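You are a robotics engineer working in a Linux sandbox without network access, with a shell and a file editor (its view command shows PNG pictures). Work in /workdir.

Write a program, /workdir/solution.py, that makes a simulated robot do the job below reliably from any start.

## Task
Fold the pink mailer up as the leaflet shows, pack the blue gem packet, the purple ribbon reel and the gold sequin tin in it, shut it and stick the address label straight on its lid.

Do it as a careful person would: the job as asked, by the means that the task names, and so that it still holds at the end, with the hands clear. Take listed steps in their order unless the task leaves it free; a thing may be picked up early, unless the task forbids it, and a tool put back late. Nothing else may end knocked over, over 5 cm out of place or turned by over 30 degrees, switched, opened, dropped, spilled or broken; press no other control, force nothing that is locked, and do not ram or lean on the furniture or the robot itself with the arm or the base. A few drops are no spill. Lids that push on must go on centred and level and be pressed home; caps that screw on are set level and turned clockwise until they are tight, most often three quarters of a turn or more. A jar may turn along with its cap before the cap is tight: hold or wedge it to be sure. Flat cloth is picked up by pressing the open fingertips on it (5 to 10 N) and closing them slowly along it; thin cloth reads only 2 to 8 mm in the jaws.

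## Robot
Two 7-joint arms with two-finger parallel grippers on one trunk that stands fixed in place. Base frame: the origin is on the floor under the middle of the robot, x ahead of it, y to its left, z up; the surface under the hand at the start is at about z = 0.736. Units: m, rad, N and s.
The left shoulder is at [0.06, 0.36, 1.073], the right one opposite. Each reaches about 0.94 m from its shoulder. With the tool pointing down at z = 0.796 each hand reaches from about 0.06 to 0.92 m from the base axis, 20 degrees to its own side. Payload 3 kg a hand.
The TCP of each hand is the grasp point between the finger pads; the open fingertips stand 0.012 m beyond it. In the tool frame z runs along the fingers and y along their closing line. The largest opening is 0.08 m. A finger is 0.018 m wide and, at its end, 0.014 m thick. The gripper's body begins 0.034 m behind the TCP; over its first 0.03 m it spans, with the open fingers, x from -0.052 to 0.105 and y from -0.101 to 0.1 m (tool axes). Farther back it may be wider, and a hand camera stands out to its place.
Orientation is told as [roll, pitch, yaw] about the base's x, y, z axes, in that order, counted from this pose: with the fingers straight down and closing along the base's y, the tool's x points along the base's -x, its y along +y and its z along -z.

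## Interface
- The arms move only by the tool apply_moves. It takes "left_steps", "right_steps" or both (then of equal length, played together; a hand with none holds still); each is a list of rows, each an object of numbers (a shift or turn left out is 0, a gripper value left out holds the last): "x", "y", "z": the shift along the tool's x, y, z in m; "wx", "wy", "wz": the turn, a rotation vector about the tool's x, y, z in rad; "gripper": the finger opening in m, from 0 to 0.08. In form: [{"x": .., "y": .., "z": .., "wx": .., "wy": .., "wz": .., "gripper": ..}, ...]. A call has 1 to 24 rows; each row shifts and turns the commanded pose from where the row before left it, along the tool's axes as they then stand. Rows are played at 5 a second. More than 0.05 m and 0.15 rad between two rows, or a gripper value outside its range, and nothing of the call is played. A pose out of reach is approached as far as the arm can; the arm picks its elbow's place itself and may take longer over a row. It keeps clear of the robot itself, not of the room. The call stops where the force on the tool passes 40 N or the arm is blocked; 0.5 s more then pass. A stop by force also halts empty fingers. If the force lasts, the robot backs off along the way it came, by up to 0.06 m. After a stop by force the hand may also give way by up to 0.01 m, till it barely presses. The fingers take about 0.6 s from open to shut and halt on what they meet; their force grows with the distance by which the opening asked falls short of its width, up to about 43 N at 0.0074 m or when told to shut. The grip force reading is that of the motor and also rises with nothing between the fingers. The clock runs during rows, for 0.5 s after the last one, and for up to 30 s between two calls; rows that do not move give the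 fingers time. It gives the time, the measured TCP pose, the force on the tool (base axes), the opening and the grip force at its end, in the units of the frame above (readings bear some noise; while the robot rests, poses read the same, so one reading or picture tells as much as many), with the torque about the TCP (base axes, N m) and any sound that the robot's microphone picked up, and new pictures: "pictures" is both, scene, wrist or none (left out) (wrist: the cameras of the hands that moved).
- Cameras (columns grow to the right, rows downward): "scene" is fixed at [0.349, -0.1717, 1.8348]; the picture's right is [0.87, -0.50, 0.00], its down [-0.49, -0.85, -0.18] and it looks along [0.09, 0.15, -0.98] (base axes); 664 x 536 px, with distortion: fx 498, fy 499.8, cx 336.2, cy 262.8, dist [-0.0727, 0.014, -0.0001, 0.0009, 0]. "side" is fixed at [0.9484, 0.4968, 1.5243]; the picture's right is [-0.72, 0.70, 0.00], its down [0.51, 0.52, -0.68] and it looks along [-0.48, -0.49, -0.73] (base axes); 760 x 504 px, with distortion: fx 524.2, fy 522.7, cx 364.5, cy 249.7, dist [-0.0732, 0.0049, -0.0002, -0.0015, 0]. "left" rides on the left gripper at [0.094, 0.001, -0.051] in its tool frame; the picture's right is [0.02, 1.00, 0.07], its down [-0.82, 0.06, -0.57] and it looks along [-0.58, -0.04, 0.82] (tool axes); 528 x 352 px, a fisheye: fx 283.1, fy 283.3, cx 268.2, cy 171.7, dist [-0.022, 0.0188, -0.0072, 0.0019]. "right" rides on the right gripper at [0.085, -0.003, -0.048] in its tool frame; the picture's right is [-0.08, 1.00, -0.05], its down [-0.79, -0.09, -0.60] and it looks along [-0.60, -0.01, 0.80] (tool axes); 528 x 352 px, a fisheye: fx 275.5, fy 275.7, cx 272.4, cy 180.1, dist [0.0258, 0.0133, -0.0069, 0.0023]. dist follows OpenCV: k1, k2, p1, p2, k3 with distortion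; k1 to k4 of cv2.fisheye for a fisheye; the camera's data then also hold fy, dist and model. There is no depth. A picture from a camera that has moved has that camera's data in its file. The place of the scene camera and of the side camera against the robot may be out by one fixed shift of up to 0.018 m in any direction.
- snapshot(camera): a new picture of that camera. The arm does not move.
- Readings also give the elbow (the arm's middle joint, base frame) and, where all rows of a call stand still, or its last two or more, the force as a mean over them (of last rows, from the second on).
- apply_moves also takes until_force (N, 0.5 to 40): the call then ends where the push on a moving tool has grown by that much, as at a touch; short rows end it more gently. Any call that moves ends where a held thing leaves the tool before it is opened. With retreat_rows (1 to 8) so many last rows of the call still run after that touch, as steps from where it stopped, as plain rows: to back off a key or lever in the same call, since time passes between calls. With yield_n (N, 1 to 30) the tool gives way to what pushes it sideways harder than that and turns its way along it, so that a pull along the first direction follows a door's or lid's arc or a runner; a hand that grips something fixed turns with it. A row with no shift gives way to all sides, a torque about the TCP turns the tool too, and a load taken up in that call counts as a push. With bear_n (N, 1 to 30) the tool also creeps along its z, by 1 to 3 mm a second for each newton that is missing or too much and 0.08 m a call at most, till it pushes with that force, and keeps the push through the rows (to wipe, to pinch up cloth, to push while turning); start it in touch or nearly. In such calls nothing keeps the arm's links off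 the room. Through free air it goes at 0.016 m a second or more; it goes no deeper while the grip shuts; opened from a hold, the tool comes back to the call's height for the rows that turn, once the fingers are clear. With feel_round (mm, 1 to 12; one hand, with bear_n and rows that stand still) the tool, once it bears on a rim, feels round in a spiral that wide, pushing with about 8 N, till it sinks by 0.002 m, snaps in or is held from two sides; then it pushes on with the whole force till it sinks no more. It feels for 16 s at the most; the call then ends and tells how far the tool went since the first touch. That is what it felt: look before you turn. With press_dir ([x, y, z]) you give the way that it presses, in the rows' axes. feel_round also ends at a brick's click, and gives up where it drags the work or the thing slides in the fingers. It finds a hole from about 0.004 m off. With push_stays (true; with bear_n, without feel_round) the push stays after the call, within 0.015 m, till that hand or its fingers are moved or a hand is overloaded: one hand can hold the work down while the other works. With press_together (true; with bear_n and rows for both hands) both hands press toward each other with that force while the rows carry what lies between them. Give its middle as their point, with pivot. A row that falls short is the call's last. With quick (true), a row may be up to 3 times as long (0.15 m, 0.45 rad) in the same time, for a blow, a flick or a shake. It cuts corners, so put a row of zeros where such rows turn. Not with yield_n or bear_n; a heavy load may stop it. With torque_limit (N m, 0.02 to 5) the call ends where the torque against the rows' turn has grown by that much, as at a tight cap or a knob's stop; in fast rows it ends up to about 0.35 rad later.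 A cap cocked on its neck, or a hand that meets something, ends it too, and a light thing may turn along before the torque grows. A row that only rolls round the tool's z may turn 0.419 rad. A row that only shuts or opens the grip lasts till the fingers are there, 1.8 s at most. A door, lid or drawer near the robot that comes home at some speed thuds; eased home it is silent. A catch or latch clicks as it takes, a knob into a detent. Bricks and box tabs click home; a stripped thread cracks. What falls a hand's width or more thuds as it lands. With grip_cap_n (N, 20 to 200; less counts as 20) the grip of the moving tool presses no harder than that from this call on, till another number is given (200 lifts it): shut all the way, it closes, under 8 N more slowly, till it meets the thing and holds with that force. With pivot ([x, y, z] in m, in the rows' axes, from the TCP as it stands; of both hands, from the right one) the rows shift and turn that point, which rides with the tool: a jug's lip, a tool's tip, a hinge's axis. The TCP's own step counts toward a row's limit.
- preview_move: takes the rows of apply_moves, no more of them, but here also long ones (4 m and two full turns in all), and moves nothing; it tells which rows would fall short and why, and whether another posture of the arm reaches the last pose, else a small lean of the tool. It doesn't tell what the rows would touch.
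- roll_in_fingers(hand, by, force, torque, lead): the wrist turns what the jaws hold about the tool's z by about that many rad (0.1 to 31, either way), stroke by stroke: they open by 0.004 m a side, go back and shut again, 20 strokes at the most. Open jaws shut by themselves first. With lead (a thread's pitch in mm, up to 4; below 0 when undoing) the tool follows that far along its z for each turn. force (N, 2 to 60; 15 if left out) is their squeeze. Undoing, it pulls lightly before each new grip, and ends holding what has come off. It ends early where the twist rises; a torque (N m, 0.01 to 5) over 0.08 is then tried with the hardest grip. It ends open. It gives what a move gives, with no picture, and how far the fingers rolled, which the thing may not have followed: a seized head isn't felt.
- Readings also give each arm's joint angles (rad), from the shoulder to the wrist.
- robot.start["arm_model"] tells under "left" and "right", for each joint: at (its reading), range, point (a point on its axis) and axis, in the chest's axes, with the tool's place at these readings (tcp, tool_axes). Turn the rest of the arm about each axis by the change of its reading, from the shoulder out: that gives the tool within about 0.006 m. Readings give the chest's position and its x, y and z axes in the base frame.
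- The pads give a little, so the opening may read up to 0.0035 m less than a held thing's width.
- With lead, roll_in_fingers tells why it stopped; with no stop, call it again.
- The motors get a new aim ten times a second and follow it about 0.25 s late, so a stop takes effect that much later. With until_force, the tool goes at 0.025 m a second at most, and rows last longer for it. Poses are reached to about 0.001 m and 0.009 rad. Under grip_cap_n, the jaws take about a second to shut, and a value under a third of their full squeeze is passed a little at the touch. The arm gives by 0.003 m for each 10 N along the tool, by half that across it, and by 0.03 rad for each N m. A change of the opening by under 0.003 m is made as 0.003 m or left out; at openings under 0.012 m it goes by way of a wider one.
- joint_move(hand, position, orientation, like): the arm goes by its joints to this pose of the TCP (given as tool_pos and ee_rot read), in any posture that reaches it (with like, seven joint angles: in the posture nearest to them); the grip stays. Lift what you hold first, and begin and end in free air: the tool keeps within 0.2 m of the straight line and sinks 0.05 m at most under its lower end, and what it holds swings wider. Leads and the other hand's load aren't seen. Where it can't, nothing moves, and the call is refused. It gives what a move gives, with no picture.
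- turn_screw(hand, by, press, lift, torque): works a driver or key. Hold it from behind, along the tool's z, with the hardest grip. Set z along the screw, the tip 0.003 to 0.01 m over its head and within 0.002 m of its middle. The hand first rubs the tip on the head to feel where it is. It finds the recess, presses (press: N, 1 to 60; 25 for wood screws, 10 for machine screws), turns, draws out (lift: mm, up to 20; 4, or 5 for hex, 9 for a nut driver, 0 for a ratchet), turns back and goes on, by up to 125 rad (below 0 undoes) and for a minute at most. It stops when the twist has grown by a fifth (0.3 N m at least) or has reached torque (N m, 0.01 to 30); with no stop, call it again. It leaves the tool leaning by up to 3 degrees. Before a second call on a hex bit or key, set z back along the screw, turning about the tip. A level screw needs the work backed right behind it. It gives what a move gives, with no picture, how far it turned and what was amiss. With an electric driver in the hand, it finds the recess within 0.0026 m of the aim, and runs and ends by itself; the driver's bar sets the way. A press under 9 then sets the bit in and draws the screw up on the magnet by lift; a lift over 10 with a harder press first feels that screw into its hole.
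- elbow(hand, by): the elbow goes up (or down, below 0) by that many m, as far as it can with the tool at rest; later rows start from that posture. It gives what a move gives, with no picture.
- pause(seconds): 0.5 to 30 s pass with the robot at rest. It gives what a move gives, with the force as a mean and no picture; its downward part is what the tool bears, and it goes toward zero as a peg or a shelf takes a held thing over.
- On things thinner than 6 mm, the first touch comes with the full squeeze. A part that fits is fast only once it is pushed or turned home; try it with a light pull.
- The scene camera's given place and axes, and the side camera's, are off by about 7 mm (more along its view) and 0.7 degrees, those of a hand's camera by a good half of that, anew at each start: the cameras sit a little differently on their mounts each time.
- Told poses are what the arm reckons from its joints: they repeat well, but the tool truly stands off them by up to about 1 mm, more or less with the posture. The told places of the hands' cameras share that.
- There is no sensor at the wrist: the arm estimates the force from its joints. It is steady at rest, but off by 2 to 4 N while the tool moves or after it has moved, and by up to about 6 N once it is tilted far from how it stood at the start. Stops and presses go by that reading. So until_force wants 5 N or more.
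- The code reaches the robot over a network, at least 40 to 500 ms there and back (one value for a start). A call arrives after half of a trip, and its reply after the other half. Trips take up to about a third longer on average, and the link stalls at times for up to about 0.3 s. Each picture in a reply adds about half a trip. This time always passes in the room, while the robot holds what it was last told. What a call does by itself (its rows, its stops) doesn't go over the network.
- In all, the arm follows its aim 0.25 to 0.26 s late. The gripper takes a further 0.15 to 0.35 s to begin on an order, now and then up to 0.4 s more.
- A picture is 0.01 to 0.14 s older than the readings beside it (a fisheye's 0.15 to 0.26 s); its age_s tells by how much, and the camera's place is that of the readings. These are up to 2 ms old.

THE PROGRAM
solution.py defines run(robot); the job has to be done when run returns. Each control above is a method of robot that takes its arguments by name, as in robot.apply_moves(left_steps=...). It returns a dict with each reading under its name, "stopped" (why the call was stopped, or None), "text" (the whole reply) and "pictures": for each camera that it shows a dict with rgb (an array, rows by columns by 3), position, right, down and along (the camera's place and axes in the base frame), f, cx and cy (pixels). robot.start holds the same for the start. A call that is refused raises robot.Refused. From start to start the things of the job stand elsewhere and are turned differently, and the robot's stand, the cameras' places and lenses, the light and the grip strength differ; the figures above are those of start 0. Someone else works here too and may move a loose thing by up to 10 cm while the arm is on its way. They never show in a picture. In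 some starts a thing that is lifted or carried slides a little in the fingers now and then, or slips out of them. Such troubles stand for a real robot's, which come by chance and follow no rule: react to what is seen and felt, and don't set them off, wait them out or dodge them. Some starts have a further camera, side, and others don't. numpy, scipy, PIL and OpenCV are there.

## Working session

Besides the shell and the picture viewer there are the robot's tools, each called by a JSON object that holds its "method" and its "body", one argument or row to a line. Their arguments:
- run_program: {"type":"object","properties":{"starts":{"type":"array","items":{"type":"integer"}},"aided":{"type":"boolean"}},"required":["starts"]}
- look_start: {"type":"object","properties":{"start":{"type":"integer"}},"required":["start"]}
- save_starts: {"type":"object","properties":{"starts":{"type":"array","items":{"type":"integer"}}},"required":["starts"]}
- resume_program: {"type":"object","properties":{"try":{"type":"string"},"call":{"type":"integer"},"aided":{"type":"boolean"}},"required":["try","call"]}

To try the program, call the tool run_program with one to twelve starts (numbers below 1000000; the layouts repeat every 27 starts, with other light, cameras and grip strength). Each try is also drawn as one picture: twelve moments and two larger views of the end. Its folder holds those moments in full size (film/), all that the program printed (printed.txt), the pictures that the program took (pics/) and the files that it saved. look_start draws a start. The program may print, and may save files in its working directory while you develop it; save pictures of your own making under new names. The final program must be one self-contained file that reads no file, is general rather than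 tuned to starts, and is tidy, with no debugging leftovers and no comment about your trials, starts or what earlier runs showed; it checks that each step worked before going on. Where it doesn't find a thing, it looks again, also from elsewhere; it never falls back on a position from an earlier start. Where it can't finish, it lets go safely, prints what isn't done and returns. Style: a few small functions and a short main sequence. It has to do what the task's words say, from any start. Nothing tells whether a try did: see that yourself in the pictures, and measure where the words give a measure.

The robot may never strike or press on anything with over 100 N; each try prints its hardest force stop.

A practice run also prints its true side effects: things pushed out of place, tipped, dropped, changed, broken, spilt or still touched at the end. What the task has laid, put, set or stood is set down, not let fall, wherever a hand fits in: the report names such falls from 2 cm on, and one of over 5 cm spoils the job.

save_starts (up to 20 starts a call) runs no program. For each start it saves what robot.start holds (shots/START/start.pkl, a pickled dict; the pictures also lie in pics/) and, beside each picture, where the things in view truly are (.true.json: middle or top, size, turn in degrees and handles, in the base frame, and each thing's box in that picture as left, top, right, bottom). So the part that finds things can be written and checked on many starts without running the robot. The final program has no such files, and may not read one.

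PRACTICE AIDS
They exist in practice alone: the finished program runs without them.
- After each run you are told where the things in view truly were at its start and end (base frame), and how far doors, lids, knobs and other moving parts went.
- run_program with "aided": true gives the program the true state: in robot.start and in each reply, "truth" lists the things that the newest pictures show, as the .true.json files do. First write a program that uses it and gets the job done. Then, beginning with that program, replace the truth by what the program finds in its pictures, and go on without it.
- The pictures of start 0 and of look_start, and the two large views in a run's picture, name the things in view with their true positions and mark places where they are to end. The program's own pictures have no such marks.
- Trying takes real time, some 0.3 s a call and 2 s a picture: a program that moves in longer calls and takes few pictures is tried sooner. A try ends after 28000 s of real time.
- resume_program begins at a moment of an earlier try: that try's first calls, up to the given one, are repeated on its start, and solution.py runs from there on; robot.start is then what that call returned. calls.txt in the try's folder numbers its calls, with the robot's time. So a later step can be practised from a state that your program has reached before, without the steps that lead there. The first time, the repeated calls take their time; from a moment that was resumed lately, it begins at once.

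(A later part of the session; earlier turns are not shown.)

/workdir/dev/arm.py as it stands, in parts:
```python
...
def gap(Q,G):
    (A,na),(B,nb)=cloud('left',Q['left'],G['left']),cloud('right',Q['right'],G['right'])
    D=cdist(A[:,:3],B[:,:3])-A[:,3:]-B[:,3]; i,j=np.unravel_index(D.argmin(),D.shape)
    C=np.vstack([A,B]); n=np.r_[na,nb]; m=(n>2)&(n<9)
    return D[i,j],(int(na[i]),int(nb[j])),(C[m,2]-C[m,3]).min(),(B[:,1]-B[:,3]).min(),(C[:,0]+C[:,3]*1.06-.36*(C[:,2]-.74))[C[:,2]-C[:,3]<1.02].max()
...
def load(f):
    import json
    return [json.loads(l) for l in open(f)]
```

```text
truly, at the end (base frame, m): pink mailer middle [0.572, 0.032, 0.744], turned -91.0 degrees; blue gem packet middle [0.575, 0.002, 0.753], turned -1.0 degrees; pink mailer inside top [0.576, 0.031, 0.746], turned -91.0 degrees; purple ribbon reel middle [0.57, 0.059, 0.754], turned -163.0 degrees; gold sequin tin middle [0.567, 0.008, 0.769], turned 161.0 degrees; address label middle [0.574, 0.015, 0.805], turned -90.0 degrees; pink mailer right wall top middle [0.571, -0.054, 0.806], turned to 88.6 degrees (shut 90.0, open 0.0); pink mailer right outer wall middle [0.571, -0.057, 0.775], turned to 89.5 degrees (shut 90.0, open 0.0); pink mailer right front ear middle [0.541, -0.053, 0.774], turned to 89.4 degrees (shut 90.0, open 0.0); pink mailer right lid wing middle [0.572, -0.045, 0.781], turned to 90.7 degrees (shut 90.0, open 0.0); pink mailer right inner wall middle [0.571, -0.05, 0.776], turned to 90.7 degrees (shut 90.0, open 0.0); pink mailer left wall top middle [0.574, 0.117, 0.805], turned to 89.0 degrees (shut 90.0, open 0.0); pink mailer right back ear middle [0.599, -0.054, 0.773], turned to 89.5 degrees (shut 90.0, open 0.0); pink mailer left front ear middle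 [0.545, 0.117, 0.774], turned to 89.4 degrees (shut 90.0, open 0.0); pink mailer left outer wall middle [0.574, 0.12, 0.775], turned to 89.5 degrees (shut 90.0, open 0.0); label feeder middle [0.691, -0.495, 0.78], turned -74.0 degrees
truly, parts that move: pink mailer left inner wall turns from 90 (shut) to 0 (open) degrees: -0 at the start, -0.1 to 140.2 on the way, 90.4 at the end; pink mailer left wall top turns from 90 (shut) to 0 (open) degrees: -0 at the start, -2.3 to 90.4 on the way, 89 at the end; pink mailer right front ear turns from 90 (shut) to 0 (open) degrees: -0 at the start, -56.9 to 153 on the way, 89.4 at the end; pink mailer left outer wall turns from 90 (shut) to 0 (open) degrees: -0 at the start, -0.1 to 90.5 on the way, 89.5 at the end; pink mailer left back ear turns from 90 (shut) to 0 (open) degrees: 0 at the start, -0.1 to 150.4 on the way, 89.5 at the end; pink mailer right outer wall turns from 90 (shut) to 0 (open) degrees: -0 at the start, -0.4 to 90.5 on the way, 89.5 at the end; pink mailer front wall turns from 90 (shut) to 0 (open) degrees: 0 at the start, 0 to 154.4 on the way, 89.3 at the end; pink mailer right wall top turns from 90 (shut) to 0 (open) degrees: -0 at the start, -0 to 90.4 on the way, 88.6 at the end

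# survey @0: 
# room @28: goal[0.56 0.03]|ribbon reel w51.6|>[0.54 0.36]|down3.5|gem packet w43.7|>[0.77 0.25]|down2.8|drag-2-20 1.9 1.4|
# F @95: pry-0.5 e0 F=16|pry-0.5 e2 F=43| F=18|fold F=149 lfe=-31 rfe=-31 18N|> F=92|
# ears r @122: pry-0.6 e0 rbe=26|pry-0.6 e2 rbe=51| rbe=22|fold rbe=149 3N|> rbe=89|sweep F=86 rfe=153|> rfe=91|
# ears l @153: pry0.1 e0 lbe=25|pry0.1 e0 lbe=50| lbe=22|fold lbe=150 3N|> lbe=90|sweep lfe=155|> lfe=92|
# B @182: pry-0.7 e1 rt=13 ri=14|pry-0.7 e1 ri=30| rt=3 ri=11|up B=52 8N|hold B=86|trim lbe=94|
# side r @220: fold ro=7 rt=15 ri=128 3N|> ri=70|up w2.9 ro=1 rt=2 ri=18 3N|rest lbe=98 ro=55 ri=41|<237 ro45/55 ri71/41>
# roll r @237: in B=91 ro=90 rt=9 ri=86|down ri=113 2N|[!248 left tool] [!256 left tool] z19.5 lbe=90 rt=67 ri=108|z19.1|[!284 heard: click] z16.7 rt=90 ri=90|anchor B=87|<308 1,2,0.6>
# side l @308: pry-0.4 e0 lt=13 li=15|pry-0.4 e0 li=34| lt=1 li=14|fold lo=6 lt=10 li=134 4N|> li=73|up w2.9 lo=86 lt=-2 li=20 6N|rest lo=48 li=44|
# roll l @337: in lo=90 lt=5 li=90|down li=115 6N|[!346 left tool] z19.5 lt=70 li=104|[!368 heard: click] z17.6 lt=90 li=90|anchor F=89|
# gem @394: gem packet w43.7|down1.4|
# rib @420: ribbon reel w51.6|down2.0|
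# seq @446: sequin tin w49.6|down6.1|
# wing l @472: wing lid=-6 lw=157|> lw=94|<488 -1,2,0.7>
# wing r @493: wing rw=154|> rw=91|<509 0,2,-0.2>
# tuck @509: bent lid=-18 tuck=83|> lid=-5 tuck=48|
# shut @520: over tuck=89| lid=16 tuck=112| lid=29 6N|[!526 left tool]  lid=57 2N| lid=83 tuck=95 8N|press lid=92 tuck=88|press|
# label @538: grip55,0|w0.30|
END [0.572, 0.032, 0.744] -91.0 ('cket', [30, 4, 9], 0) ('reel', [-27, -2, 10], 0) (' tin', [24, -5, 25], 0) ('abel', [17, 2, 61], 3) 1.0 lw=94

start 30: the program ran to its end; ended at 1475 s after 604 calls; force stops 1, the hardest at 40 N; side effects: none; picture: runs/086_start30/film.png
truly, at the start (base frame, m): pink mailer middle [0.464, 0.05, 0.739], turned -123.0 degrees; blue gem packet middle [0.387, 0.31, 0.746], turned -35.0 degrees; pink mailer inside top [0.467, 0.047, 0.74], turned -123.0 degrees; purple ribbon reel middle [0.55, 0.391, 0.745], turned -62.0 degrees; gold sequin tin middle [0.404, -0.357, 0.746], turned 34.0 degrees; address label middle [0.513, -0.322, 0.813], turned -109.0 degrees; label feeder middle [0.558, -0.338, 0.775], turned -109.0 degrees; pink mailer right lid wing middle [0.545, -0.123, 0.739], turned to 0.0 degrees (shut 90.0, open 0.0); pink mailer left inner wall middle [0.566, 0.205, 0.739], turned to -0.0 degrees (shut 90.0, open 0.0); pink mailer tuck flap middle [0.663, -0.082, 0.739], turned to -0.0 degrees (shut 90.0, open 0.0); pink mailer left wall top middle [0.548, 0.177, 0.739], turned to -0.0 degrees (shut 90.0, open 0.0); pink mailer lid middle [0.599, -0.04, 0.739], turned to -0.0 degrees (shut 90.0, open 0.0); pink mailer right back ear middle [0.472, -0.084, 0.739], turned to 0.0 degrees (shut 90.0, open 0.0); pink mailer left outer wall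 middle [0.529, 0.149, 0.739], turned to -0.0 degrees (shut 90.0, open 0.0); pink mailer left front ear middle [0.456, 0.184, 0.739], turned to -0.0 degrees (shut 90.0, open 0.0); pink mailer left back ear middle [0.59, 0.095, 0.739], turned to 0.0 degrees (shut 90.0, open 0.0)
truly, at the end (base frame, m): pink mailer middle [0.51, 0.106, 0.739], turned -95.0 degrees; blue gem packet middle [0.508, 0.076, 0.749], turned -5.0 degrees; pink mailer inside top [0.513, 0.106, 0.74], turned -95.0 degrees; purple ribbon reel middle [0.509, 0.135, 0.748], turned -68.0 degrees; address label middle [0.508, 0.078, 0.8], turned -95.0 degrees; label feeder middle [0.558, -0.338, 0.775], turned -109.0 degrees; pink mailer left wall top middle [0.517, 0.191, 0.8], turned to 89.6 degrees (shut 90.0, open 0.0); pink mailer left outer wall middle [0.517, 0.194, 0.77], turned to 89.5 degrees (shut 90.0, open 0.0); pink mailer left lid wing middle [0.517, 0.181, 0.776], turned to 94.6 degrees (shut 90.0, open 0.0); pink mailer left front ear middle [0.487, 0.194, 0.768], turned to 89.4 degrees (shut 90.0, open 0.0); pink mailer left inner wall middle [0.516, 0.187, 0.77], turned to 89.7 degrees (shut 90.0, open 0.0); pink mailer left back ear middle [0.545, 0.189, 0.768], turned to 89.5 degrees (shut 90.0, open 0.0); pink mailer lid middle [0.51, 0.106, 0.798], turned to 91.5 degrees (shut 90.0, open 0.0); pink mailer right wall top middle [0.502, 0.021, 0.8], turned to 87.5 degrees (shut 90.0, open 0.0); pink mailer front wall middle [0.458, 0.111, 0.769], turned to 89.3 degrees (shut 90.0, open 0.0); pink mailer tuck flap middle [0.461, 0.11, 0.768], turned to 88.1 degrees (shut 90.0, open 0.0)
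truly, parts that move: pink mailer right lid wing turns from 90 (shut) to 0 (open) degrees: 0 at the start, -2.9 to 154.4 on the way, 92.3 at the end; pink mailer left inner wall turns from 90 (shut) to 0 (open) degrees: -0 at the start, -0 to 141 on the way, 89.7 at the end; pink mailer tuck flap turns from 90 (shut) to 0 (open) degrees: -0 at the start, -0 to 117 on the way, 88.1 at the end; pink mailer left wall top turns from 90 (shut) to 0 (open) degrees: -0 at the start, -2.2 to 91.2 on the way, 89.6 at the end; pink mailer lid turns from 90 (shut) to 0 (open) degrees: -0 at the start, -17.8 to 91.5 on the way, 91.5 at the end; pink mailer right back ear turns from 90 (shut) to 0 (open) degrees: 0 at the start, -0.1 to 149.3 on the way, 89.5 at the end; pink mailer left outer wall turns from 90 (shut) to 0 (open) degrees: -0 at the start, -0 to 90.5 on the way, 89.5 at the end; pink mailer left front ear turns from 90 (shut) to 0 (open) degrees: -0 at the start, -54.9 to 152.6 on the way, 89.4 at the end

# survey @0: 
# room @29: goal[0.5   0.105]|ribbon reel w51.5|>[0.55 0.44]|down3.1|gem packet w40.7|>[0.43 0.44]|down2.7|drag-12+33 1.7 1.8|
# F @93: pry-0.1 e0 F=17|pry-0.1 e3 F=43| F=18|fold F=149 lfe=-31 rfe=-31 18N|> F=92 rfe=-55|
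# ears r @120: pry-0.1 e0 rfe=-30 rbe=26|pry-0.1 e1 rbe=49| rbe=22|fold rbe=149 2N|> rbe=89|sweep F=85 rfe=150|> rfe=89|
# ears l @150: pry-0.1 e0 lbe=26|pry-0.1 e0 lbe=49| lbe=22|fold lbe=150 3N|> lbe=90|sweep lfe=153|> lfe=91|
# B @179: pry-0.1 e1 rt=13 ri=14|pry-0.1 e1 ri=33| rt=1 ri=13|up B=55 9N|hold B=85|trim|
# side r @217: fold B=89 ro=6 rt=11 ri=132 1N|> ri=73|up w2.9 lbe=94 ro=1 rt=-2 ri=22 4N|rest ro=54 ri=46|share0.44 <237 1,1,-1.0 ro46/54>
# roll r @237: in B=93 ro=87 rt=3 ri=96|down rt=8 ri=119 3N|[!255 left tool] z19.5 lbe=90 ro=90 rt=69 ri=106|z19.5|z19.4|[!309 heard: click] z17.5 rt=88 ri=92|anchor F=89 B=87|
# side l @326: pry-0.2 e0 lt=13 li=15|pry-0.2 e0 li=30| lt=1 li=12|fold lo=7 lt=11 li=132 5N|> li=74|up w2.9 lo=86 lt=-2 li=20 4N|rest lo=48 li=43|
# roll l @356: in lo=90 lt=5 li=90|down li=116 7N|[!364 left tool] [!366 left tool] [!374 left tool] z19.5 lt=70 li=106|[!389 heard: click] z17.3 lt=91 li=89|anchor|
# gem @412: gem packet w40.7|down1.0|
# rib @438: ribbon reel w51.5|down3.4|
# seq @464: sequin tin w50.0|down7.5|
# wing l @491: wing lid=-6 lw=157|> lw=95|<507 0,2,0.5>
# wing r @512: wing rw=154|> rw=92|
# tuck @528: bent lid=-18 tuck=82|> lid=-4 tuck=48|[!535 right hand short: row 4 (row 4: the arm would meet the other arm; short by 0.007] 
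# shut @539: over tuck=86| lid=16 tuck=112| lid=29 tuck=117 4N| lid=57 8N| lid=80 tuck=99 13N|[!547 stopped in row 6 (left hand): F 40 N] press lid=91 tuck=88|press|
# label @558: grip55,0|w0.40|
END [0.51, 0.106, 0.739] -95.0 ('cket', [30, 1, 10], 0) ('reel', [-29, -4, 9], 0) (' tin', [21, -4, 27], 0) ('abel', [28, 0, 61], 3) 0.0 lw=95

start 32: the program ran to its end; ended at 1076 s after 474 calls; force stops 0; side effects: none; picture: runs/086_start32/film.png
truly, at the start (base frame, m): pink mailer middle [0.513, -0.018, 0.75], turned -72.0 degrees; blue gem packet middle [0.488, 0.286, 0.757], turned -156.0 degrees; pink mailer inside top [0.516, -0.016, 0.752], turned -72.0 degrees; purple ribbon reel middle [0.604, 0.199, 0.757], turned 106.0 degrees; gold sequin tin middle [0.747, -0.2, 0.757], turned -126.0 degrees; address label middle [0.558, -0.419, 0.824], turned -54.0 degrees; pink mailer right front ear middle [0.47, -0.145, 0.75], turned to -0.0 degrees (shut 90.0, open 0.0); pink mailer right wall top middle [0.561, -0.162, 0.75], turned to -0.0 degrees (shut 90.0, open 0.0); pink mailer right outer wall middle [0.55, -0.13, 0.75], turned to -0.0 degrees (shut 90.0, open 0.0); pink mailer right inner wall middle [0.572, -0.194, 0.75], turned to -0.0 degrees (shut 90.0, open 0.0); pink mailer front wall middle [0.435, -0.043, 0.75], turned to 0.0 degrees (shut 90.0, open 0.0); pink mailer right back ear middle [0.623, -0.094, 0.75], turned to 0.0 degrees (shut 90.0, open 0.0); pink mailer left back ear middle [0.555, 0.11, 0.75], turned to 0.0 degrees (shut 90.0, open 0.0); pink mailer left lid wing middle [0.635, 0.128, 0.75], turned to 0.0 degrees (shut 90.0, open 0.0); label feeder middle [0.597, -0.391, 0.786], turned -54.0 degrees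; pink mailer left inner wall middle [0.454, 0.159, 0.75], turned to -0.0 degrees (shut 90.0, open 0.0)
truly, at the end (base frame, m): pink mailer middle [0.5, 0.162, 0.832], turned -87.0 degrees; blue gem packet middle [0.494, 0.39, 0.757], turned -180.0 degrees; pink mailer inside top [0.504, 0.161, 0.833], turned -87.0 degrees; purple ribbon reel middle [0.707, 0.31, 0.757], turned 106.0 degrees; gold sequin tin middle [0.747, -0.2, 0.757], turned -126.0 degrees; address label middle [0.558, -0.419, 0.824], turned -54.0 degrees; pink mailer left outer wall middle [0.499, 0.181, 0.943], turned to 44.2 degrees (shut 90.0, open 0.0); pink mailer left wall top middle [0.5, 0.167, 0.974], turned to 5.8 degrees (shut 90.0, open 0.0); pink mailer left back ear middle [0.53, 0.166, 0.923], turned to 89.0 degrees (shut 90.0, open 0.0); pink mailer left front ear middle [0.471, 0.163, 0.922], turned to 90.1 degrees (shut 90.0, open 0.0); pink mailer left inner wall middle [0.501, 0.136, 0.974], turned to 65.6 degrees (shut 90.0, open 0.0); label feeder middle [0.597, -0.391, 0.786], turned -54.0 degrees; pink mailer left lid wing middle [0.56, 0.096, 0.964], turned to 0.2 degrees (shut 90.0, open 0.0); pink mailer tuck flap middle [0.57, -0.01, 0.898], turned to 0.1 degrees (shut 90.0, open 0.0); pink mailer back wall middle [0.554, 0.136, 0.843], turned to 87.8 degrees (shut 90.0, open 0.0); pink mailer front wall middle [0.45, 0.132, 0.843], turned to 89.4 degrees (shut 90.0, open 0.0)
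truly, parts that move: pink mailer right front ear turns from 90 (shut) to 0 (open) degrees: -0 at the start, -59.7 to 149.9 on the way, 89.9 at the end; pink mailer right wall top turns from 90 (shut) to 0 (open) degrees: -0 at the start, -0 to 90.3 on the way, 86.2 at the end; pink mailer right outer wall turns from 90 (shut) to 0 (open) degrees: -0 at the start, -0.2 to 90.5 on the way, 90.4 at the end; pink mailer right inner wall turns from 90 (shut) to 0 (open) degrees: -0 at the start, -0 to 139.1 on the way, 92.9 at the end; pink mailer front wall turns from 90 (shut) to 0 (open) degrees: 0 at the start, 0 to 155.2 on the way, 89.4 at the end; pink mailer right back ear turns from 90 (shut) to 0 (open) degrees: 0 at the start, -0.1 to 148.1 on the way, 89.9 at the end; pink mailer left back ear turns from 90 (shut) to 0 (open) degrees: 0 at the start, -0.1 to 149.2 on the way, 89 at the end; pink mailer left lid wing turns from 90 (shut) to 0 (open) degrees: 0 at the start, 0 to 0.2 on the way, 0.2 at the end

# survey @0: 
# room @28: goal[0.53 0.06]|gem packet w42.6|>[0.49 0.39]|down3.1|ribbon reel w47.6|>[0.71 0.31]|down3.0|drag-3-18 1.6 1.5|
# F @92: pry-0.3 e0 F=21|pry-0.3 e3 F=48| F=20|fold F=149 lfe=-32 rfe=-32 18N|> F=93|
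# ears r @121: pry-0.5 e0 rbe=25|pry-0.5 e1 rbe=48| rbe=21|fold rbe=148 2N|> rbe=88|sweep F=86 rfe=150|> rfe=89|
# ears l @152: pry0.0 e0 lbe=25|pry0.0 e1 lbe=51| lbe=22|fold lbe=149 3N|> lbe=89|sweep lfe=154|> lfe=91|
# B @182: pry-0.3 e1 rt=14 ri=14|pry-0.3 e1 ri=29| rt=3 ri=11|up B=55 10N|hold B=84 lbe=93|trim B=88|
# side r @220: fold ro=6 rt=16 ri=127 2N|> ri=70|up w2.9 lbe=98 ro=1 rt=2 ri=19 rw=-4 5N|rest ro=54 ri=41|<237 2,-0,-0.3>
# roll r @237: in B=93 ro=86 rt=8 ri=91|down rt=12 ri=117 2N|[!256 left tool] z19.5 lbe=89 ro=90 rt=70 ri=106|[!271 heard: click] z17.2 rt=89 ri=91|anchor B=87|
# side l @288: pry-0.1 e0 lt=14 li=15|pry-0.1 e0 li=35| lt=1 li=14|fold lo=7 lt=11 li=133 3N|> li=73|up w2.9 lo=85 lt=-2 li=20 5N|rest lo=48 li=43|<317 2,0,0.5>
# roll l @317: in lo=90 lt=5 li=90|down li=116 4N|z17.7 lt=18 li=138|z17.6|z17.7|z17.7|z17.6|z17.5|z17.8|z17.6|Not done: folding the mailer, packing it, shutting it, labelling it; the left wall's tab doesn't go into its slot.

END [0.5, 0.162, 0.832] -87.0 ('cket', [-228, 6, -75], 0) ('reel', [-137, 214, -75], 0) (' tin', [374, 228, -75], 0) ('abel', [583, 28, -8], 0) 33.0 lid=-1 tuck=0 lo=44 lt=6 li=66 lw=0 rt=86 rw=-1

start 62: the program ran to its end; ended at 664 s after 284 calls; force stops 1, the hardest at 44 N; side effects: none; picture: runs/086_start62/film.png
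truly, at the start (base frame, m): pink mailer middle [0.582, -0.005, 0.732], turned -111.0 degrees; blue gem packet middle [0.469, 0.192, 0.739], turned -4.0 degrees; pink mailer inside top [0.586, -0.007, 0.733], turned -111.0 degrees; purple ribbon reel middle [0.511, 0.264, 0.739], turned 86.0 degrees; gold sequin tin middle [0.788, -0.188, 0.738], turned -133.0 degrees; address label middle [0.516, -0.506, 0.806], turned -68.0 degrees; pink mailer right inner wall middle [0.515, -0.178, 0.732], turned to -0.0 degrees (shut 90.0, open 0.0); pink mailer right wall top middle [0.527, -0.148, 0.732], turned to -0.0 degrees (shut 90.0, open 0.0); pink mailer right back ear middle [0.618, -0.134, 0.732], turned to 0.0 degrees (shut 90.0, open 0.0); pink mailer right outer wall middle [0.539, -0.116, 0.732], turned to -0.0 degrees (shut 90.0, open 0.0); pink mailer right lid wing middle [0.698, -0.156, 0.732], turned to 0.0 degrees (shut 90.0, open 0.0); pink mailer left inner wall middle [0.649, 0.168, 0.732], turned to -0.0 degrees (shut 90.0, open 0.0); pink mailer left front ear middle [0.546, 0.124, 0.732], turned to -0.0 degrees (shut 90.0, open 0.0); pink mailer right front ear middle [0.468, -0.076, 0.732], turned to -0.0 degrees (shut 90.0, open 0.0); pink mailer left wall top middle [0.637, 0.137, 0.732], turned to -0.0 degrees (shut 90.0, open 0.0); pink mailer left outer wall middle [0.625, 0.106, 0.732], turned to -0.0 degrees (shut 90.0, open 0.0)
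truly, at the end (base frame, m): pink mailer middle [0.561, 0.135, 0.732], turned -98.0 degrees; blue gem packet middle [0.453, 0.45, 0.748], turned 1.0 degrees; pink mailer inside top [0.565, 0.135, 0.734], turned -98.0 degrees; purple ribbon reel middle [0.51, 0.45, 0.739], turned 56.0 degrees; gold sequin tin middle [0.788, -0.188, 0.738], turned -133.0 degrees; address label middle [0.516, -0.506, 0.806], turned -68.0 degrees; pink mailer left inner wall middle [0.586, 0.32, 0.732], turned to -0.0 degrees (shut 90.0, open 0.0); pink mailer left front ear middle [0.544, 0.223, 0.761], turned to 91.7 degrees (shut 90.0, open 0.0); pink mailer left wall top middle [0.582, 0.287, 0.732], turned to 0.3 degrees (shut 90.0, open 0.0); pink mailer left outer wall middle [0.577, 0.253, 0.732], turned to -0.0 degrees (shut 90.0, open 0.0); pink mailer left back ear middle [0.63, 0.212, 0.768], turned to 90.1 degrees (shut 90.0, open 0.0); pink mailer left lid wing middle [0.707, 0.216, 0.806], turned to 0.4 degrees (shut 90.0, open 0.0); label feeder middle [0.561, -0.489, 0.768], turned -68.0 degrees; pink mailer front wall middle [0.511, 0.142, 0.762], turned to 91.0 degrees (shut 90.0, open 0.0); pink mailer right inner wall middle [0.543, -0.004, 0.773], turned to 93.4 degrees (shut 90.0, open 0.0); pink mailer lid middle [0.694, 0.118, 0.806], turned to 0.0 degrees (shut 90.0, open 0.0)
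truly, parts that move: pink mailer right inner wall turns from 90 (shut) to 0 (open) degrees: -0 at the start, -0 to 154.9 on the way, 93.4 at the end; pink mailer right wall top turns from 90 (shut) to 0 (open) degrees: -0 at the start, -1.2 to 26 on the way, 12.6 at the end; pink mailer right back ear turns from 90 (shut) to 0 (open) degrees: 0 at the start, -0.1 to 148.7 on the way, 88.5 at the end; pink mailer right outer wall turns from 90 (shut) to 0 (open) degrees: -0 at the start, -0.4 to 61.3 on the way, 10.7 at the end; pink mailer right lid wing turns from 90 (shut) to 0 (open) degrees: 0 at the start, -1.5 to 0.4 on the way, -1.4 at the end; pink mailer left inner wall turns from 90 (shut) to 0 (open) degrees: -0 at the start, -0 to -0 on the way, -0 at the end; pink mailer left front ear turns from 90 (shut) to 0 (open) degrees: -0 at the start, -57 to 154.1 on the way, 91.7 at the end; pink mailer right front ear turns from 90 (shut) to 0 (open) degrees: -0 at the start, -57 to 151.1 on the way, 89.9 at the end

# survey @0: 
# room @28: goal[0.56 0.12]|ribbon reel w51.0|>[0.51 0.45]|down3.6|gem packet w40.6|>[0.45 0.45]|down18.3|drag0+21 1.8 1.6|
# F @94: pry-0.4 e0 F=17|pry-0.4 e1 F=42| F=17|fold F=149 lfe=-33 rfe=-33 18N|> F=92|
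# ears r @119: pry-0.6 e0 rbe=25|pry-0.6 e1 rbe=48| rbe=21|fold rbe=149 2N|> rbe=89|sweep F=86 rfe=151|> rfe=90|
# ears l @149: pry0.1 e0 lbe=24|pry0.1 e0 lbe=48| lbe=21|fold lbe=151 2N|> lbe=90|sweep lfe=154|> lfe=92|
# B @178: pry-0.4 e0 rt=13 ri=14|pry-0.4 e1 ri=32| rt=1 ri=12|up B=48 6N|hold B=84|trim B=89|
# side r @216: fold ro=7 rt=11 ri=132 2N|> ri=72|[!226 stopped in row 24 (right hand): F 44 N] up w3.5 lbe=107 ro=61 rt=-1 ri=40 2N|rest lbe=101 ro=28 ri=63|share0.21 
# roll r @238: in B=93 lbe=96 rbe=96 ro=34 rt=5 ri=126|down ro=25 rt=15 ri=154 2N|z5.6 lbe=90 rbe=89 ro=-0 rt=26|share0.43 share0.42 share0.45 Not done: folding the mailer, packing it, shutting it, labelling it; the mailer isn't to be seen as it should be.

END [0.561, 0.135, 0.732] -98.0 ('cket', [-297, -151, 16], 15) ('reel', [-305, -94, 7], 0) (' tin', [288, 270, 6], 0) ('abel', [641, 45, 74], 0) 30.0 B=42 lid=0 tuck=0 lo=-0 lt=0 li=-0 lw=0 ro=11 rt=13 ri=93 rw=-1
```

```bash
cd /workdir
cat dev/lg.py; python3 dev/lg.py 086_start79 222 232; echo; python3 dev/lg.py 086_start62 222 231; echo;  python3 dev/lg.py 086_start41 226 233
```

```text
"""lg.py run a b : calls a..b of a run in the mailer frame"""
import sys,glob; sys.path.insert(0,'/workdir/dev')
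from arm import *
from lib import *
exec(open('/workdir/dev/dbg.py').read())
L=load(glob.glob('/workdir/runs/%s*/log.txt'%sys.argv[1])[0]); m=None
for i,(n,kw,r) in enumerate(L):
    m=([t for t in r.get('truth') or [] if t['name']=='pink mailer']+[m])[0]
    if i==0: z=m['foot_top_z'][0]+.0003
    if not int(sys.argv[2])<=i<=int(sys.argv[3]) or 'left_tool_pos' not in r: continue
    M=turn(Z,m['yaw']); O=np.array(m['centre'][:2]+[z]); s=''
    for h in HANDS:
        if h+'_steps' in kw or len(sys.argv)>4:
            R=Rot.from_euler('xyz',r[h+'_ee_rot']).as_matrix()@DOWN
            s+=' %s(%.0f %.0f %.1f)F(%.0f %.0f %.0f)g%.0f'%(h[0],*(M.T@(r[h+'_tool_pos']+R[:,2]*.012-O)*1000),*(M.T@r[h+'_ft_force']),r[h+'_gripper_width']*1000)
    g=gap({h:np.array(r[h+'_joint angles']) for h in HANDS},{h:r[h+'_gripper_width'] for h in HANDS})
    print(i,'%.0fs'%r['time'],s,'gap%.0f'%(g[0]*1000) if g[0]<.03 else '',tr(r).split('M')[0],'M%.0f,%.0f,%.0f'%(O[0]*1000,O[1]*1000,m['yaw']),note(r)[:50])
222 540s  r(128 26 32.0)F(1 -0 1)g0  lfe=91 rfe=90 lbe=96 rbe=88 Ro=6 Rt=15 Ri=129  M553,33,-91 
223 542s   lfe=91 rfe=90 lbe=96 rbe=88 Ro=6 Rt=15 Ri=129  M553,33,-91 
224 546s  r(229 25 130.0)F(-0 -1 1)g0  B=90 lfe=91 lbe=96 Ri=71  M553,33,-91 
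225 548s  r(154 -18 31.0)F(0 -2 1)g70  lfe=91 rfe=90 lbe=97 Ro=1 Rt=5 Ri=71  M553,33,-91 
226 551s  r(156 -17 31.7)F(1 -2 0)g3  lfe=91 rfe=90 lbe=98 Ro=1 Rt=6 Ri=83  M554,34,-92 
227 556s  r(129 -18 91.9)F(3 -1 1)g3  lfe=90 rfe=90 lbe=120 Lo=5 Ro=40 Rt=4 Ri=53  M557,53,-93 stopped in row 24 (left hand): the force on the to
228 558s  l(-120 28 39.6)F(-1 -1 17)g80  lfe=90 rfe=90 lbe=119 Lo=5 Ro=40 Rt=4 Ri=53  M557,53,-93 
229 559s  r(108 -18 95.2)F(1 1 0)g3  lfe=90 rfe=90 lbe=115 Lo=1 Ro=65 Rt=2 Ri=34  M557,53,-93 
230 568s   lfe=90 rfe=90 lbe=115 Lo=1 Ro=65 Rt=2 Ri=34  M557,54,-93 
231 570s  r(141 -17 85.2)F(-4 2 -1)g3  lfe=90 rfe=90 lbe=121 Lo=6 Ro=28 Rt=3 Ri=60  M557,53,-93 
232 574s  r(140 -18 85.2)F(1 1 2)g60  lfe=90 rfe=90 lbe=113 Lo=1 Ro=30 Rt=3 Ri=58  M558,53,-93 

222 539s   lfe=92 rfe=90 lbe=89 rbe=87 Ro=7 Rt=11 Ri=132  M559,125,-95 
223 542s  r(230 28 130.7)F(-2 -1 -2)g0  B=92 lfe=92 lbe=90 Ri=72  M559,125,-95 
224 544s  r(156 -18 31.6)F(-1 -0 -1)g70  lfe=92 rfe=90 lbe=90 Ro=1 Rt=1 Ri=72  M560,125,-95 
225 548s  r(156 -17 31.8)F(-3 0 -0)g3  lfe=92 rfe=90 lbe=90 Ro=2 Rt=3 Ri=85  M559,125,-95 
226 554s  r(126 -17 93.9)F(1 1 -2)g3  lfe=92 rfe=90 lbe=109 Lo=5 Ro=44 Rt=1 Ri=54 lw=1  M567,145,-97 stopped in row 24 (right hand): the force on the t
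227 556s  l(-126 22 37.2)F(1 -6 16)g80  lfe=92 rfe=90 lbe=108 Lo=5 Ro=43 Rt=1 Ri=55  M567,146,-97 
228 557s  r(113 -18 95.9)F(1 1 -0)g4  lfe=92 rfe=90 lbe=107 Lo=2 Ro=61 Rt=-1 Ri=40  M566,147,-98 
229 566s   lfe=92 rfe=90 lbe=105 Lo=2 Ro=61 Rt=-1 Ri=40 rw=-2  M567,148,-98 
230 567s  r(143 -17 85.1)F(-5 1 -4)g4  lfe=92 rfe=90 lbe=104 Lo=6 Ro=26 Rt=-1 Ri=65  M568,146,-98 
231 571s  r(142 -17 85.3)F(-1 -0 -0)g61  lfe=92 lbe=102 Lo=3 Ro=28 Rt=-1 Ri=63 rw=-2  M568,145,-98 

226 534s   lfe=92 rfe=91 lbe=96 rbe=87 Ro=7 Rt=15 Ri=128  M554,31,-92 
227 537s  r(230 26 129.6)F(-1 -1 -2)g0  B=89 lfe=92 lbe=96 Ri=70  M554,31,-92 
228 538s  r(156 -17 32.0)F(-1 -0 -1)g70  lfe=92 rfe=91 lbe=96 Ro=1 Rt=5 Ri=70  M554,31,-92 
229 543s  r(156 -17 31.6)F(-0 -1 -1)g3  lfe=92 rfe=91 lbe=96 Ro=1 Rt=7 Ri=82  M554,31,-92 
230 548s  r(89 -18 96.3)F(2 -1 2)g3 gap27 lfe=92 rfe=91 lbe=97 Lo=1 Rt=2 Ri=18  M555,32,-92 
231 557s  gap28 lfe=92 rfe=91 lbe=98 Lo=1 Rt=2 Ri=17  M555,32,-92 
232 559s  r(123 -18 85.4)F(0 -1 0)g3  lfe=92 lbe=98 Lo=1 Ro=55 Rt=3 Ri=40  M555,32,-92 
233 562s  r(122 -18 84.5)F(-1 -0 -2)g60  lfe=92 rfe=91 lbe=98 Lo=1 Rt=3 Ri=41  M555,32,-92 
```

```bash
cd /workdir && cat dev/arm.py; cat dev/lk.py
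```

```text
import numpy as np
from scipy.spatial.transform import Rotation as Rot
from scipy.spatial.distance import cdist
DH=[(0,.333,0),(0,0,-np.pi/2),(0,.316,np.pi/2),(.0825,0,np.pi/2),(-.0825,.384,-np.pi/2),(0,0,np.pi/2),(.088,0,np.pi/2)]
RNG=np.array([[-2.862,2.862],[-1.728,1.728],[-2.862,2.862],[.105,3.037],[-2.862,2.862],[-.576,3.124],[-3.648,2.077]])
def rng(h):
    r=RNG.copy()
    return r
def sgn(h):
    s=1 if h=='right' else -1
    return np.array([s,1,s,-1,s,-1,s])
def frames(h,q,tcp=.0998):
    T=np.eye(4); T[:3,3]=[.06,.36 if h=='left' else -.36,.74]; out=[T]
    for (a,d,al),t in zip(DH,sgn(h)*q+[0,0,0,0,0,np.pi,np.pi/4]):
        ca,sa,c,s=np.cos(al),np.sin(al),np.cos(t),np.sin(t)
        T=T@np.array([[c,-s,0,a],[s*ca,c*ca,-sa,-d*sa],[s*sa,c*sa,ca,d*ca],[0,0,0,1]]); out.append(T)
    c=np.sqrt(.5)
    out.append(T@np.array([[c,c,0,0],[-c,c,0,0],[0,0,1,.107+tcp],[0,0,0,1]])@np.diag([-1,-1,1,1]))
    return out
def jac(h,F):
    z=np.array([T[:3,2] for T in F[1:8]])*sgn(h)[:,None]; o=np.array([T[:3,3] for T in F[1:8]])
    return np.vstack([np.cross(z,F[8][:3,3]-o).T,z.T])
def ik(h,q,p,R,it=4,like=None):
    q=np.array(q,float); r=rng(h)
    for _ in range(it):
        F=frames(h,q); e=np.r_[p-F[8][:3,3],Rot.from_matrix(R@F[8][:3,:3].T).as_rotvec()]
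        J=jac(h,F); P=J.T@np.linalg.inv(J@J.T+1e-5*np.eye(6)); d=P@e
        if like is not None: d=d+.3*(np.eye(7)-P@J)@(like-q)
        q=np.clip(q+d*min(1,.4/max(abs(d).max(),1e-9)),r[:,0],r[:,1])
    return q,np.linalg.norm(e*[1,1,1,.2,.2,.2])
def boxpts(x,y,z,s=.016):
    g=[np.linspace(a,b,max(2,int((b-a)/s)+2)) for a,b in (x,y,z)]
    P=np.stack(np.meshgrid(*g,indexing='ij'),-1).reshape(-1,3)
    on=np.any([(P[:,i]==g[i][0])|(P[:,i]==g[i][-1]) for i in range(3)],0)
    return np.c_[P[on],np.zeros(on.sum())]
SPH={1:[(0,-.08,0,.055),(0,-.03,0,.06),(0,0,-.12,.065),(0,0,-.2,.07),(0,0,-.28,.09)],2:[(0,0,.03,.06),(0,0,.08,.058),(0,-.12,0,.06),(0,-.17,0,.06)],
 3:[(0,0,-.06,.058),(0,0,-.1,.06),(.0825,.06,0,.055),(.0825,.02,0,.055)],4:[(0,0,.02,.055),(0,0,.06,.055),(-.0825,.095,0,.058),(-.0825,.06,0,.058)],
 5:[(0,.04,0,.052),(0,.082,0,.05),(0,0,-.22,.058),(0,.04,-.18,.05),(0,.075,-.14,.035),(0,.085,-.11,.033),(0,.09,-.08,.033),(0,.092,-.05,.036)],
 6:[(0,0,.009,.052),(.045,0,0,.048),(.088,.04,0,.048),(.088,0,0,.048),(.088,-.025,0,.047)],7:[(0,0,.075,.046),(.03,.03,.082,.028),(.045,.045,.085,.024)]}
HANDP=np.vstack([boxpts((-.03,.03),(-.101,.101),(-.1,-.034)),boxpts((-.052,-.03),(-.02,.02),(-.086,-.046)),boxpts((.03,.115),(-.025,.025),(-.085,-.045))])
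def fingerpts(g):
    return np.array([(x,s*(g/2+y),z,0) for s in(1,-1) for x in(-.009,.009) for y,z in((0,.012),(.014,.012),(.014,-.004),(0,-.01),(.02,-.02))])
def cloud(h,q,g):
    F=frames(h,q); P=[];N=[]
    for k,s in list(SPH.items())+[(8,HANDP),(9,fingerpts(g))]:
        s=np.array(s); T=F[min(k,8)]; P.append(np.c_[s[:,:3]@T[:3,:3].T+T[:3,3],s[:,3]]); N+=[k]*len(s)
    return np.vstack(P),np.array(N)
def gap(Q,G):
    (A,na),(B,nb)=cloud('left',Q['left'],G['left']),cloud('right',Q['right'],G['right'])
    D=cdist(A[:,:3],B[:,:3])-A[:,3:]-B[:,3]; i,j=np.unravel_index(D.argmin(),D.shape)
    C=np.vstack([A,B]); n=np.r_[na,nb]; m=(n>2)&(n<9)
    return D[i,j],(int(na[i]),int(nb[j])),(C[m,2]-C[m,3]).min(),(B[:,1]-B[:,3]).min(),(C[:,0]+C[:,3]*1.06-.36*(C[:,2]-.74))[C[:,2]-C[:,3]<1.02].max()
def simulate(Q,G,kw,poses=None):
    """Joint states along the rows of a call."""
    Q=dict(Q);G=dict(G);out=[]
    P=poses or {h:(lambda T:(T[:3,3],T[:3,:3]))(frames(h,Q[h])[8]) for h in Q}
    hs=[h for h in Q if kw.get(h+'_steps')]
    for i in range(len(kw[hs[0]+'_steps'])):
        err=0
        for h in hs:
            r=kw[h+'_steps'][i];p,R=P[h]
            P[h]=p+R@[r.get(k,0) for k in 'xyz'],R@Rot.from_rotvec([r.get('w'+k,0) for k in 'xyz']).as_matrix()
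            Q[h],e=ik(h,Q[h],*P[h],it=3); G[h]=r.get('gripper',G[h]); err=max(err,e)
        out.append((dict(Q),dict(G),err,dict(P)))
    return out
def margin(Q):
    return min((round(float(m),2),h[0]+str(i+1)) for h in Q for i,m in enumerate(np.minimum(Q[h]-rng(h)[:,0],rng(h)[:,1]-Q[h])))
def load(f):
    import json
    return [json.loads(l) for l in open(f)]
"""lk.py run hand a b : lock details"""
import sys,glob,json,numpy as np
from scipy.spatial.transform import Rotation as Rot
h=sys.argv[2]; s=1 if h=='right' else -1
for i,l in enumerate(open(glob.glob('/workdir/runs/%s*/log.txt'%sys.argv[1])[0])):
    n,kw,r=json.loads(l); T={t['name']:t for t in r.get('truth') or []}
    if 'pink mailer' in T: m=T['pink mailer']
    if i==0: z=m['foot_top_z'][0]
    if not int(sys.argv[3])<=i<=int(sys.argv[4]) or h+'_steps' not in kw: continue
    M=Rot.from_euler('z',m['yaw'],degrees=True).as_matrix()*(s,1,1); R=Rot.from_euler('xyz',r[h+'_ee_rot']).as_matrix()@np.diag([-1,1,-1])
    print(i,'b%-2s'%kw.get('bear_n',''),'x%.1f z%.1f'%tuple((M.T@(r[h+'_tool_pos']+R[:,2]*.012-(m['centre'][:2]+[z]))*1000)[::2]),'F%.0f,%.0f,%.0f'%tuple(M.T@r[h+'_ft_force']),'g%.1f'%(r[h+'_gripper_width']*1000),'tilt%.1f,%.1f'%tuple(np.degrees(M.T@R[:,2])[:2]),
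      *['%s%.1f'%(k[0],T[q]['now']) for k in('outer wall','wall top','inner wall') for q in['pink mailer %s %s'%(h,k)] if q in T],*['%s%.1f'%(k[0].upper(),T[q]['now']) for k in('front wall','back wall') for q in['pink mailer '+k] if q in T],r.get('heard') or '')
```

```bash
cd /workdir && python3 - <<'E'
import json,numpy as np,sys
sys.path.insert(0,'dev')
from arm import *
for r,a,b in (('79',225,229),('62',224,228),('41',229,232),('77',227,230),('32',229,231)):
    L=load('runs/086_start%s/log.txt'%r)
    print(r)
    for i in range(a,b+1):
        n,kw,x=L[i]
        if 'left_tool_pos' not in x: continue
        g=gap({h:np.array(x[h+'_joint angles']) for h in ('left','right')},{h:x[h+'_gripper_width'] for h in ('left','right')})
        print(i,n,x['left_tool_pos'],x['left_ft_force'],x['right_tool_pos'],x['right_ft_force'],'gap%.0f'%(g[0]*1000),g[1],np.round(x['left_joint angles'],2) if i==a else '',np.round(x['right_joint angles'],2) if i==a else '', x['stopped'] or '')
E
```

```text
79
225 apply_moves [0.5788, 0.1627, 0.7911] [-3.9, 0.4, 17.1] [0.5322, -0.1209, 0.7843] [-1.6, 0.0, 0.9] gap98 (8, 8) [ 0.13  0.53  0.32  2.24  1.16  0.06 -0.75] [ 0.64  0.49 -0.15  2.27  0.17  0.4   0.37] 
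226 apply_moves [0.5788, 0.1628, 0.7911] [-4.3, 0.5, 16.7] [0.5318, -0.1215, 0.785] [-1.9, -0.5, 0.2] gap97 (8, 8)   
227 apply_moves [0.5866, 0.1754, 0.7942] [0.9, 1.1, 6.5] [0.5327, -0.0725, 0.8449] [-0.7, -2.9, 1.1] gap57 (8, 8)   stopped in row 24 (left hand): the force on the tool passed its limit at 40 N (the readings are from after the stop); the commanded pose is now the measured one
228 apply_moves [0.5878, 0.1758, 0.7916] [-0.9, 0.6, 16.8] [0.5325, -0.0726, 0.8449] [-0.3, -2.0, 0.5] gap59 (8, 8)   
229 apply_moves [0.5876, 0.1739, 0.7913] [-0.5, -1.7, 16.1] [0.5338, -0.0516, 0.8482] [1.4, -1.5, 0.5] gap37 (8, 8)   
62
224 apply_moves [0.5931, 0.2559, 0.7788] [-7.6, 0.8, 17.3] [0.5287, -0.0289, 0.7739] [-0.1, 0.9, -0.6] gap101 (8, 8) [-0.01  0.53  0.24  2.25  1.17  0.2  -0.99] [ 0.7   0.59 -0.08  2.09  0.1   0.46  0.63] 
225 apply_moves [0.5931, 0.2558, 0.7787] [-7.6, 0.8, 17.3] [0.5284, -0.0292, 0.7741] [0.4, 2.6, -0.5] gap102 (8, 8)   
226 apply_moves [0.6013, 0.2722, 0.7823] [-1.0, -0.7, 4.2] [0.5348, 0.0249, 0.8359] [0.5, -0.9, -2.4] gap59 (8, 8)   stopped in row 24 (right hand): the force on the tool passed its limit at 44 N (the readings are from after the stop); the commanded pose is now the measured one
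227 apply_moves [0.601, 0.2724, 0.7783] [-6.0, -0.1, 16.5] [0.534, 0.0248, 0.8366] [0.2, 0.4, -1.2] gap62 (8, 8)   
228 apply_moves [0.6009, 0.2708, 0.778] [-5.8, -2.5, 16.6] [0.5328, 0.0405, 0.8379] [1.2, -0.9, -0.4] gap45 (8, 8)   
41
229 apply_moves [0.5815, 0.1621, 0.7938] [-4.0, -2.0, 16.9] [0.5314, -0.1248, 0.7869] [-0.9, 0.3, -1.3] gap100 (8, 8) [ 0.08  0.54  0.37  2.26  1.06  0.04 -0.67] [ 0.58  0.47 -0.11  2.28  0.13  0.39  0.39] 
230 apply_moves [0.5816, 0.1622, 0.7932] [-3.1, -1.4, 17.7] [0.5337, -0.0536, 0.8513] [-0.7, -1.8, 1.8] gap27 (8, 8)   
231 pause [0.5816, 0.1622, 0.7931] [-3.1, -1.4, 17.6] [0.5338, -0.0537, 0.8513] [-0.7, -1.5, 1.9] gap28 (8, 8)   
232 apply_moves [0.5816, 0.1621, 0.793] [-3.4, -1.0, 17.4] [0.5325, -0.0886, 0.8406] [-1.5, -0.4, 0.3] gap62 (8, 8)   
77
227 apply_moves [0.5758, 0.2269, 0.7969] [-6.1, 1.0, 17.3] [0.5181, -0.0596, 0.7917] [0.6, 1.3, 1.8] gap101 (8, 8) [-0.15  0.5   0.46  2.33  1.03  0.08 -0.81] [ 0.67  0.5  -0.08  2.21  0.1   0.44  0.57] 
228 apply_moves [0.5759, 0.2269, 0.7969] [-3.9, 0.9, 16.7] [0.5222, 0.0113, 0.8566] [0.2, -3.6, 4.1] gap28 (8, 8)   
229 pause [0.5761, 0.2269, 0.7969] [-3.7, 0.5, 16.8] [0.5223, 0.0114, 0.8567] [0.4, -3.4, 4.3] gap28 (8, 8)   
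230 apply_moves [0.576, 0.2267, 0.7964] [-5.8, -0.1, 18.1] [0.52, -0.0233, 0.8455] [0.2, 1.4, 3.5] gap63 (8, 8)   
32
229 apply_moves [0.5501, 0.1917, 0.7977] [-4.1, 1.8, 17.3] [0.4996, -0.094, 0.7925] [3.0, 1.6, -1.2] gap100 (8, 8) [-0.15  0.5   0.56  2.36  1.17 -0.01 -0.85] [ 0.71  0.44 -0.15  2.33  0.17  0.38  0.46] 
230 apply_moves [0.5495, 0.1918, 0.7965] [-3.0, 0.9, 17.2] [0.5019, -0.0244, 0.8574] [0.8, -4.5, 0.7] gap29 (8, 8)   
231 pause [0.5497, 0.192, 0.7965] [-2.5, 1.6, 16.9] [0.5018, -0.0242, 0.8574] [0.9, -3.7, 0.8] gap30 (8, 8)   
```

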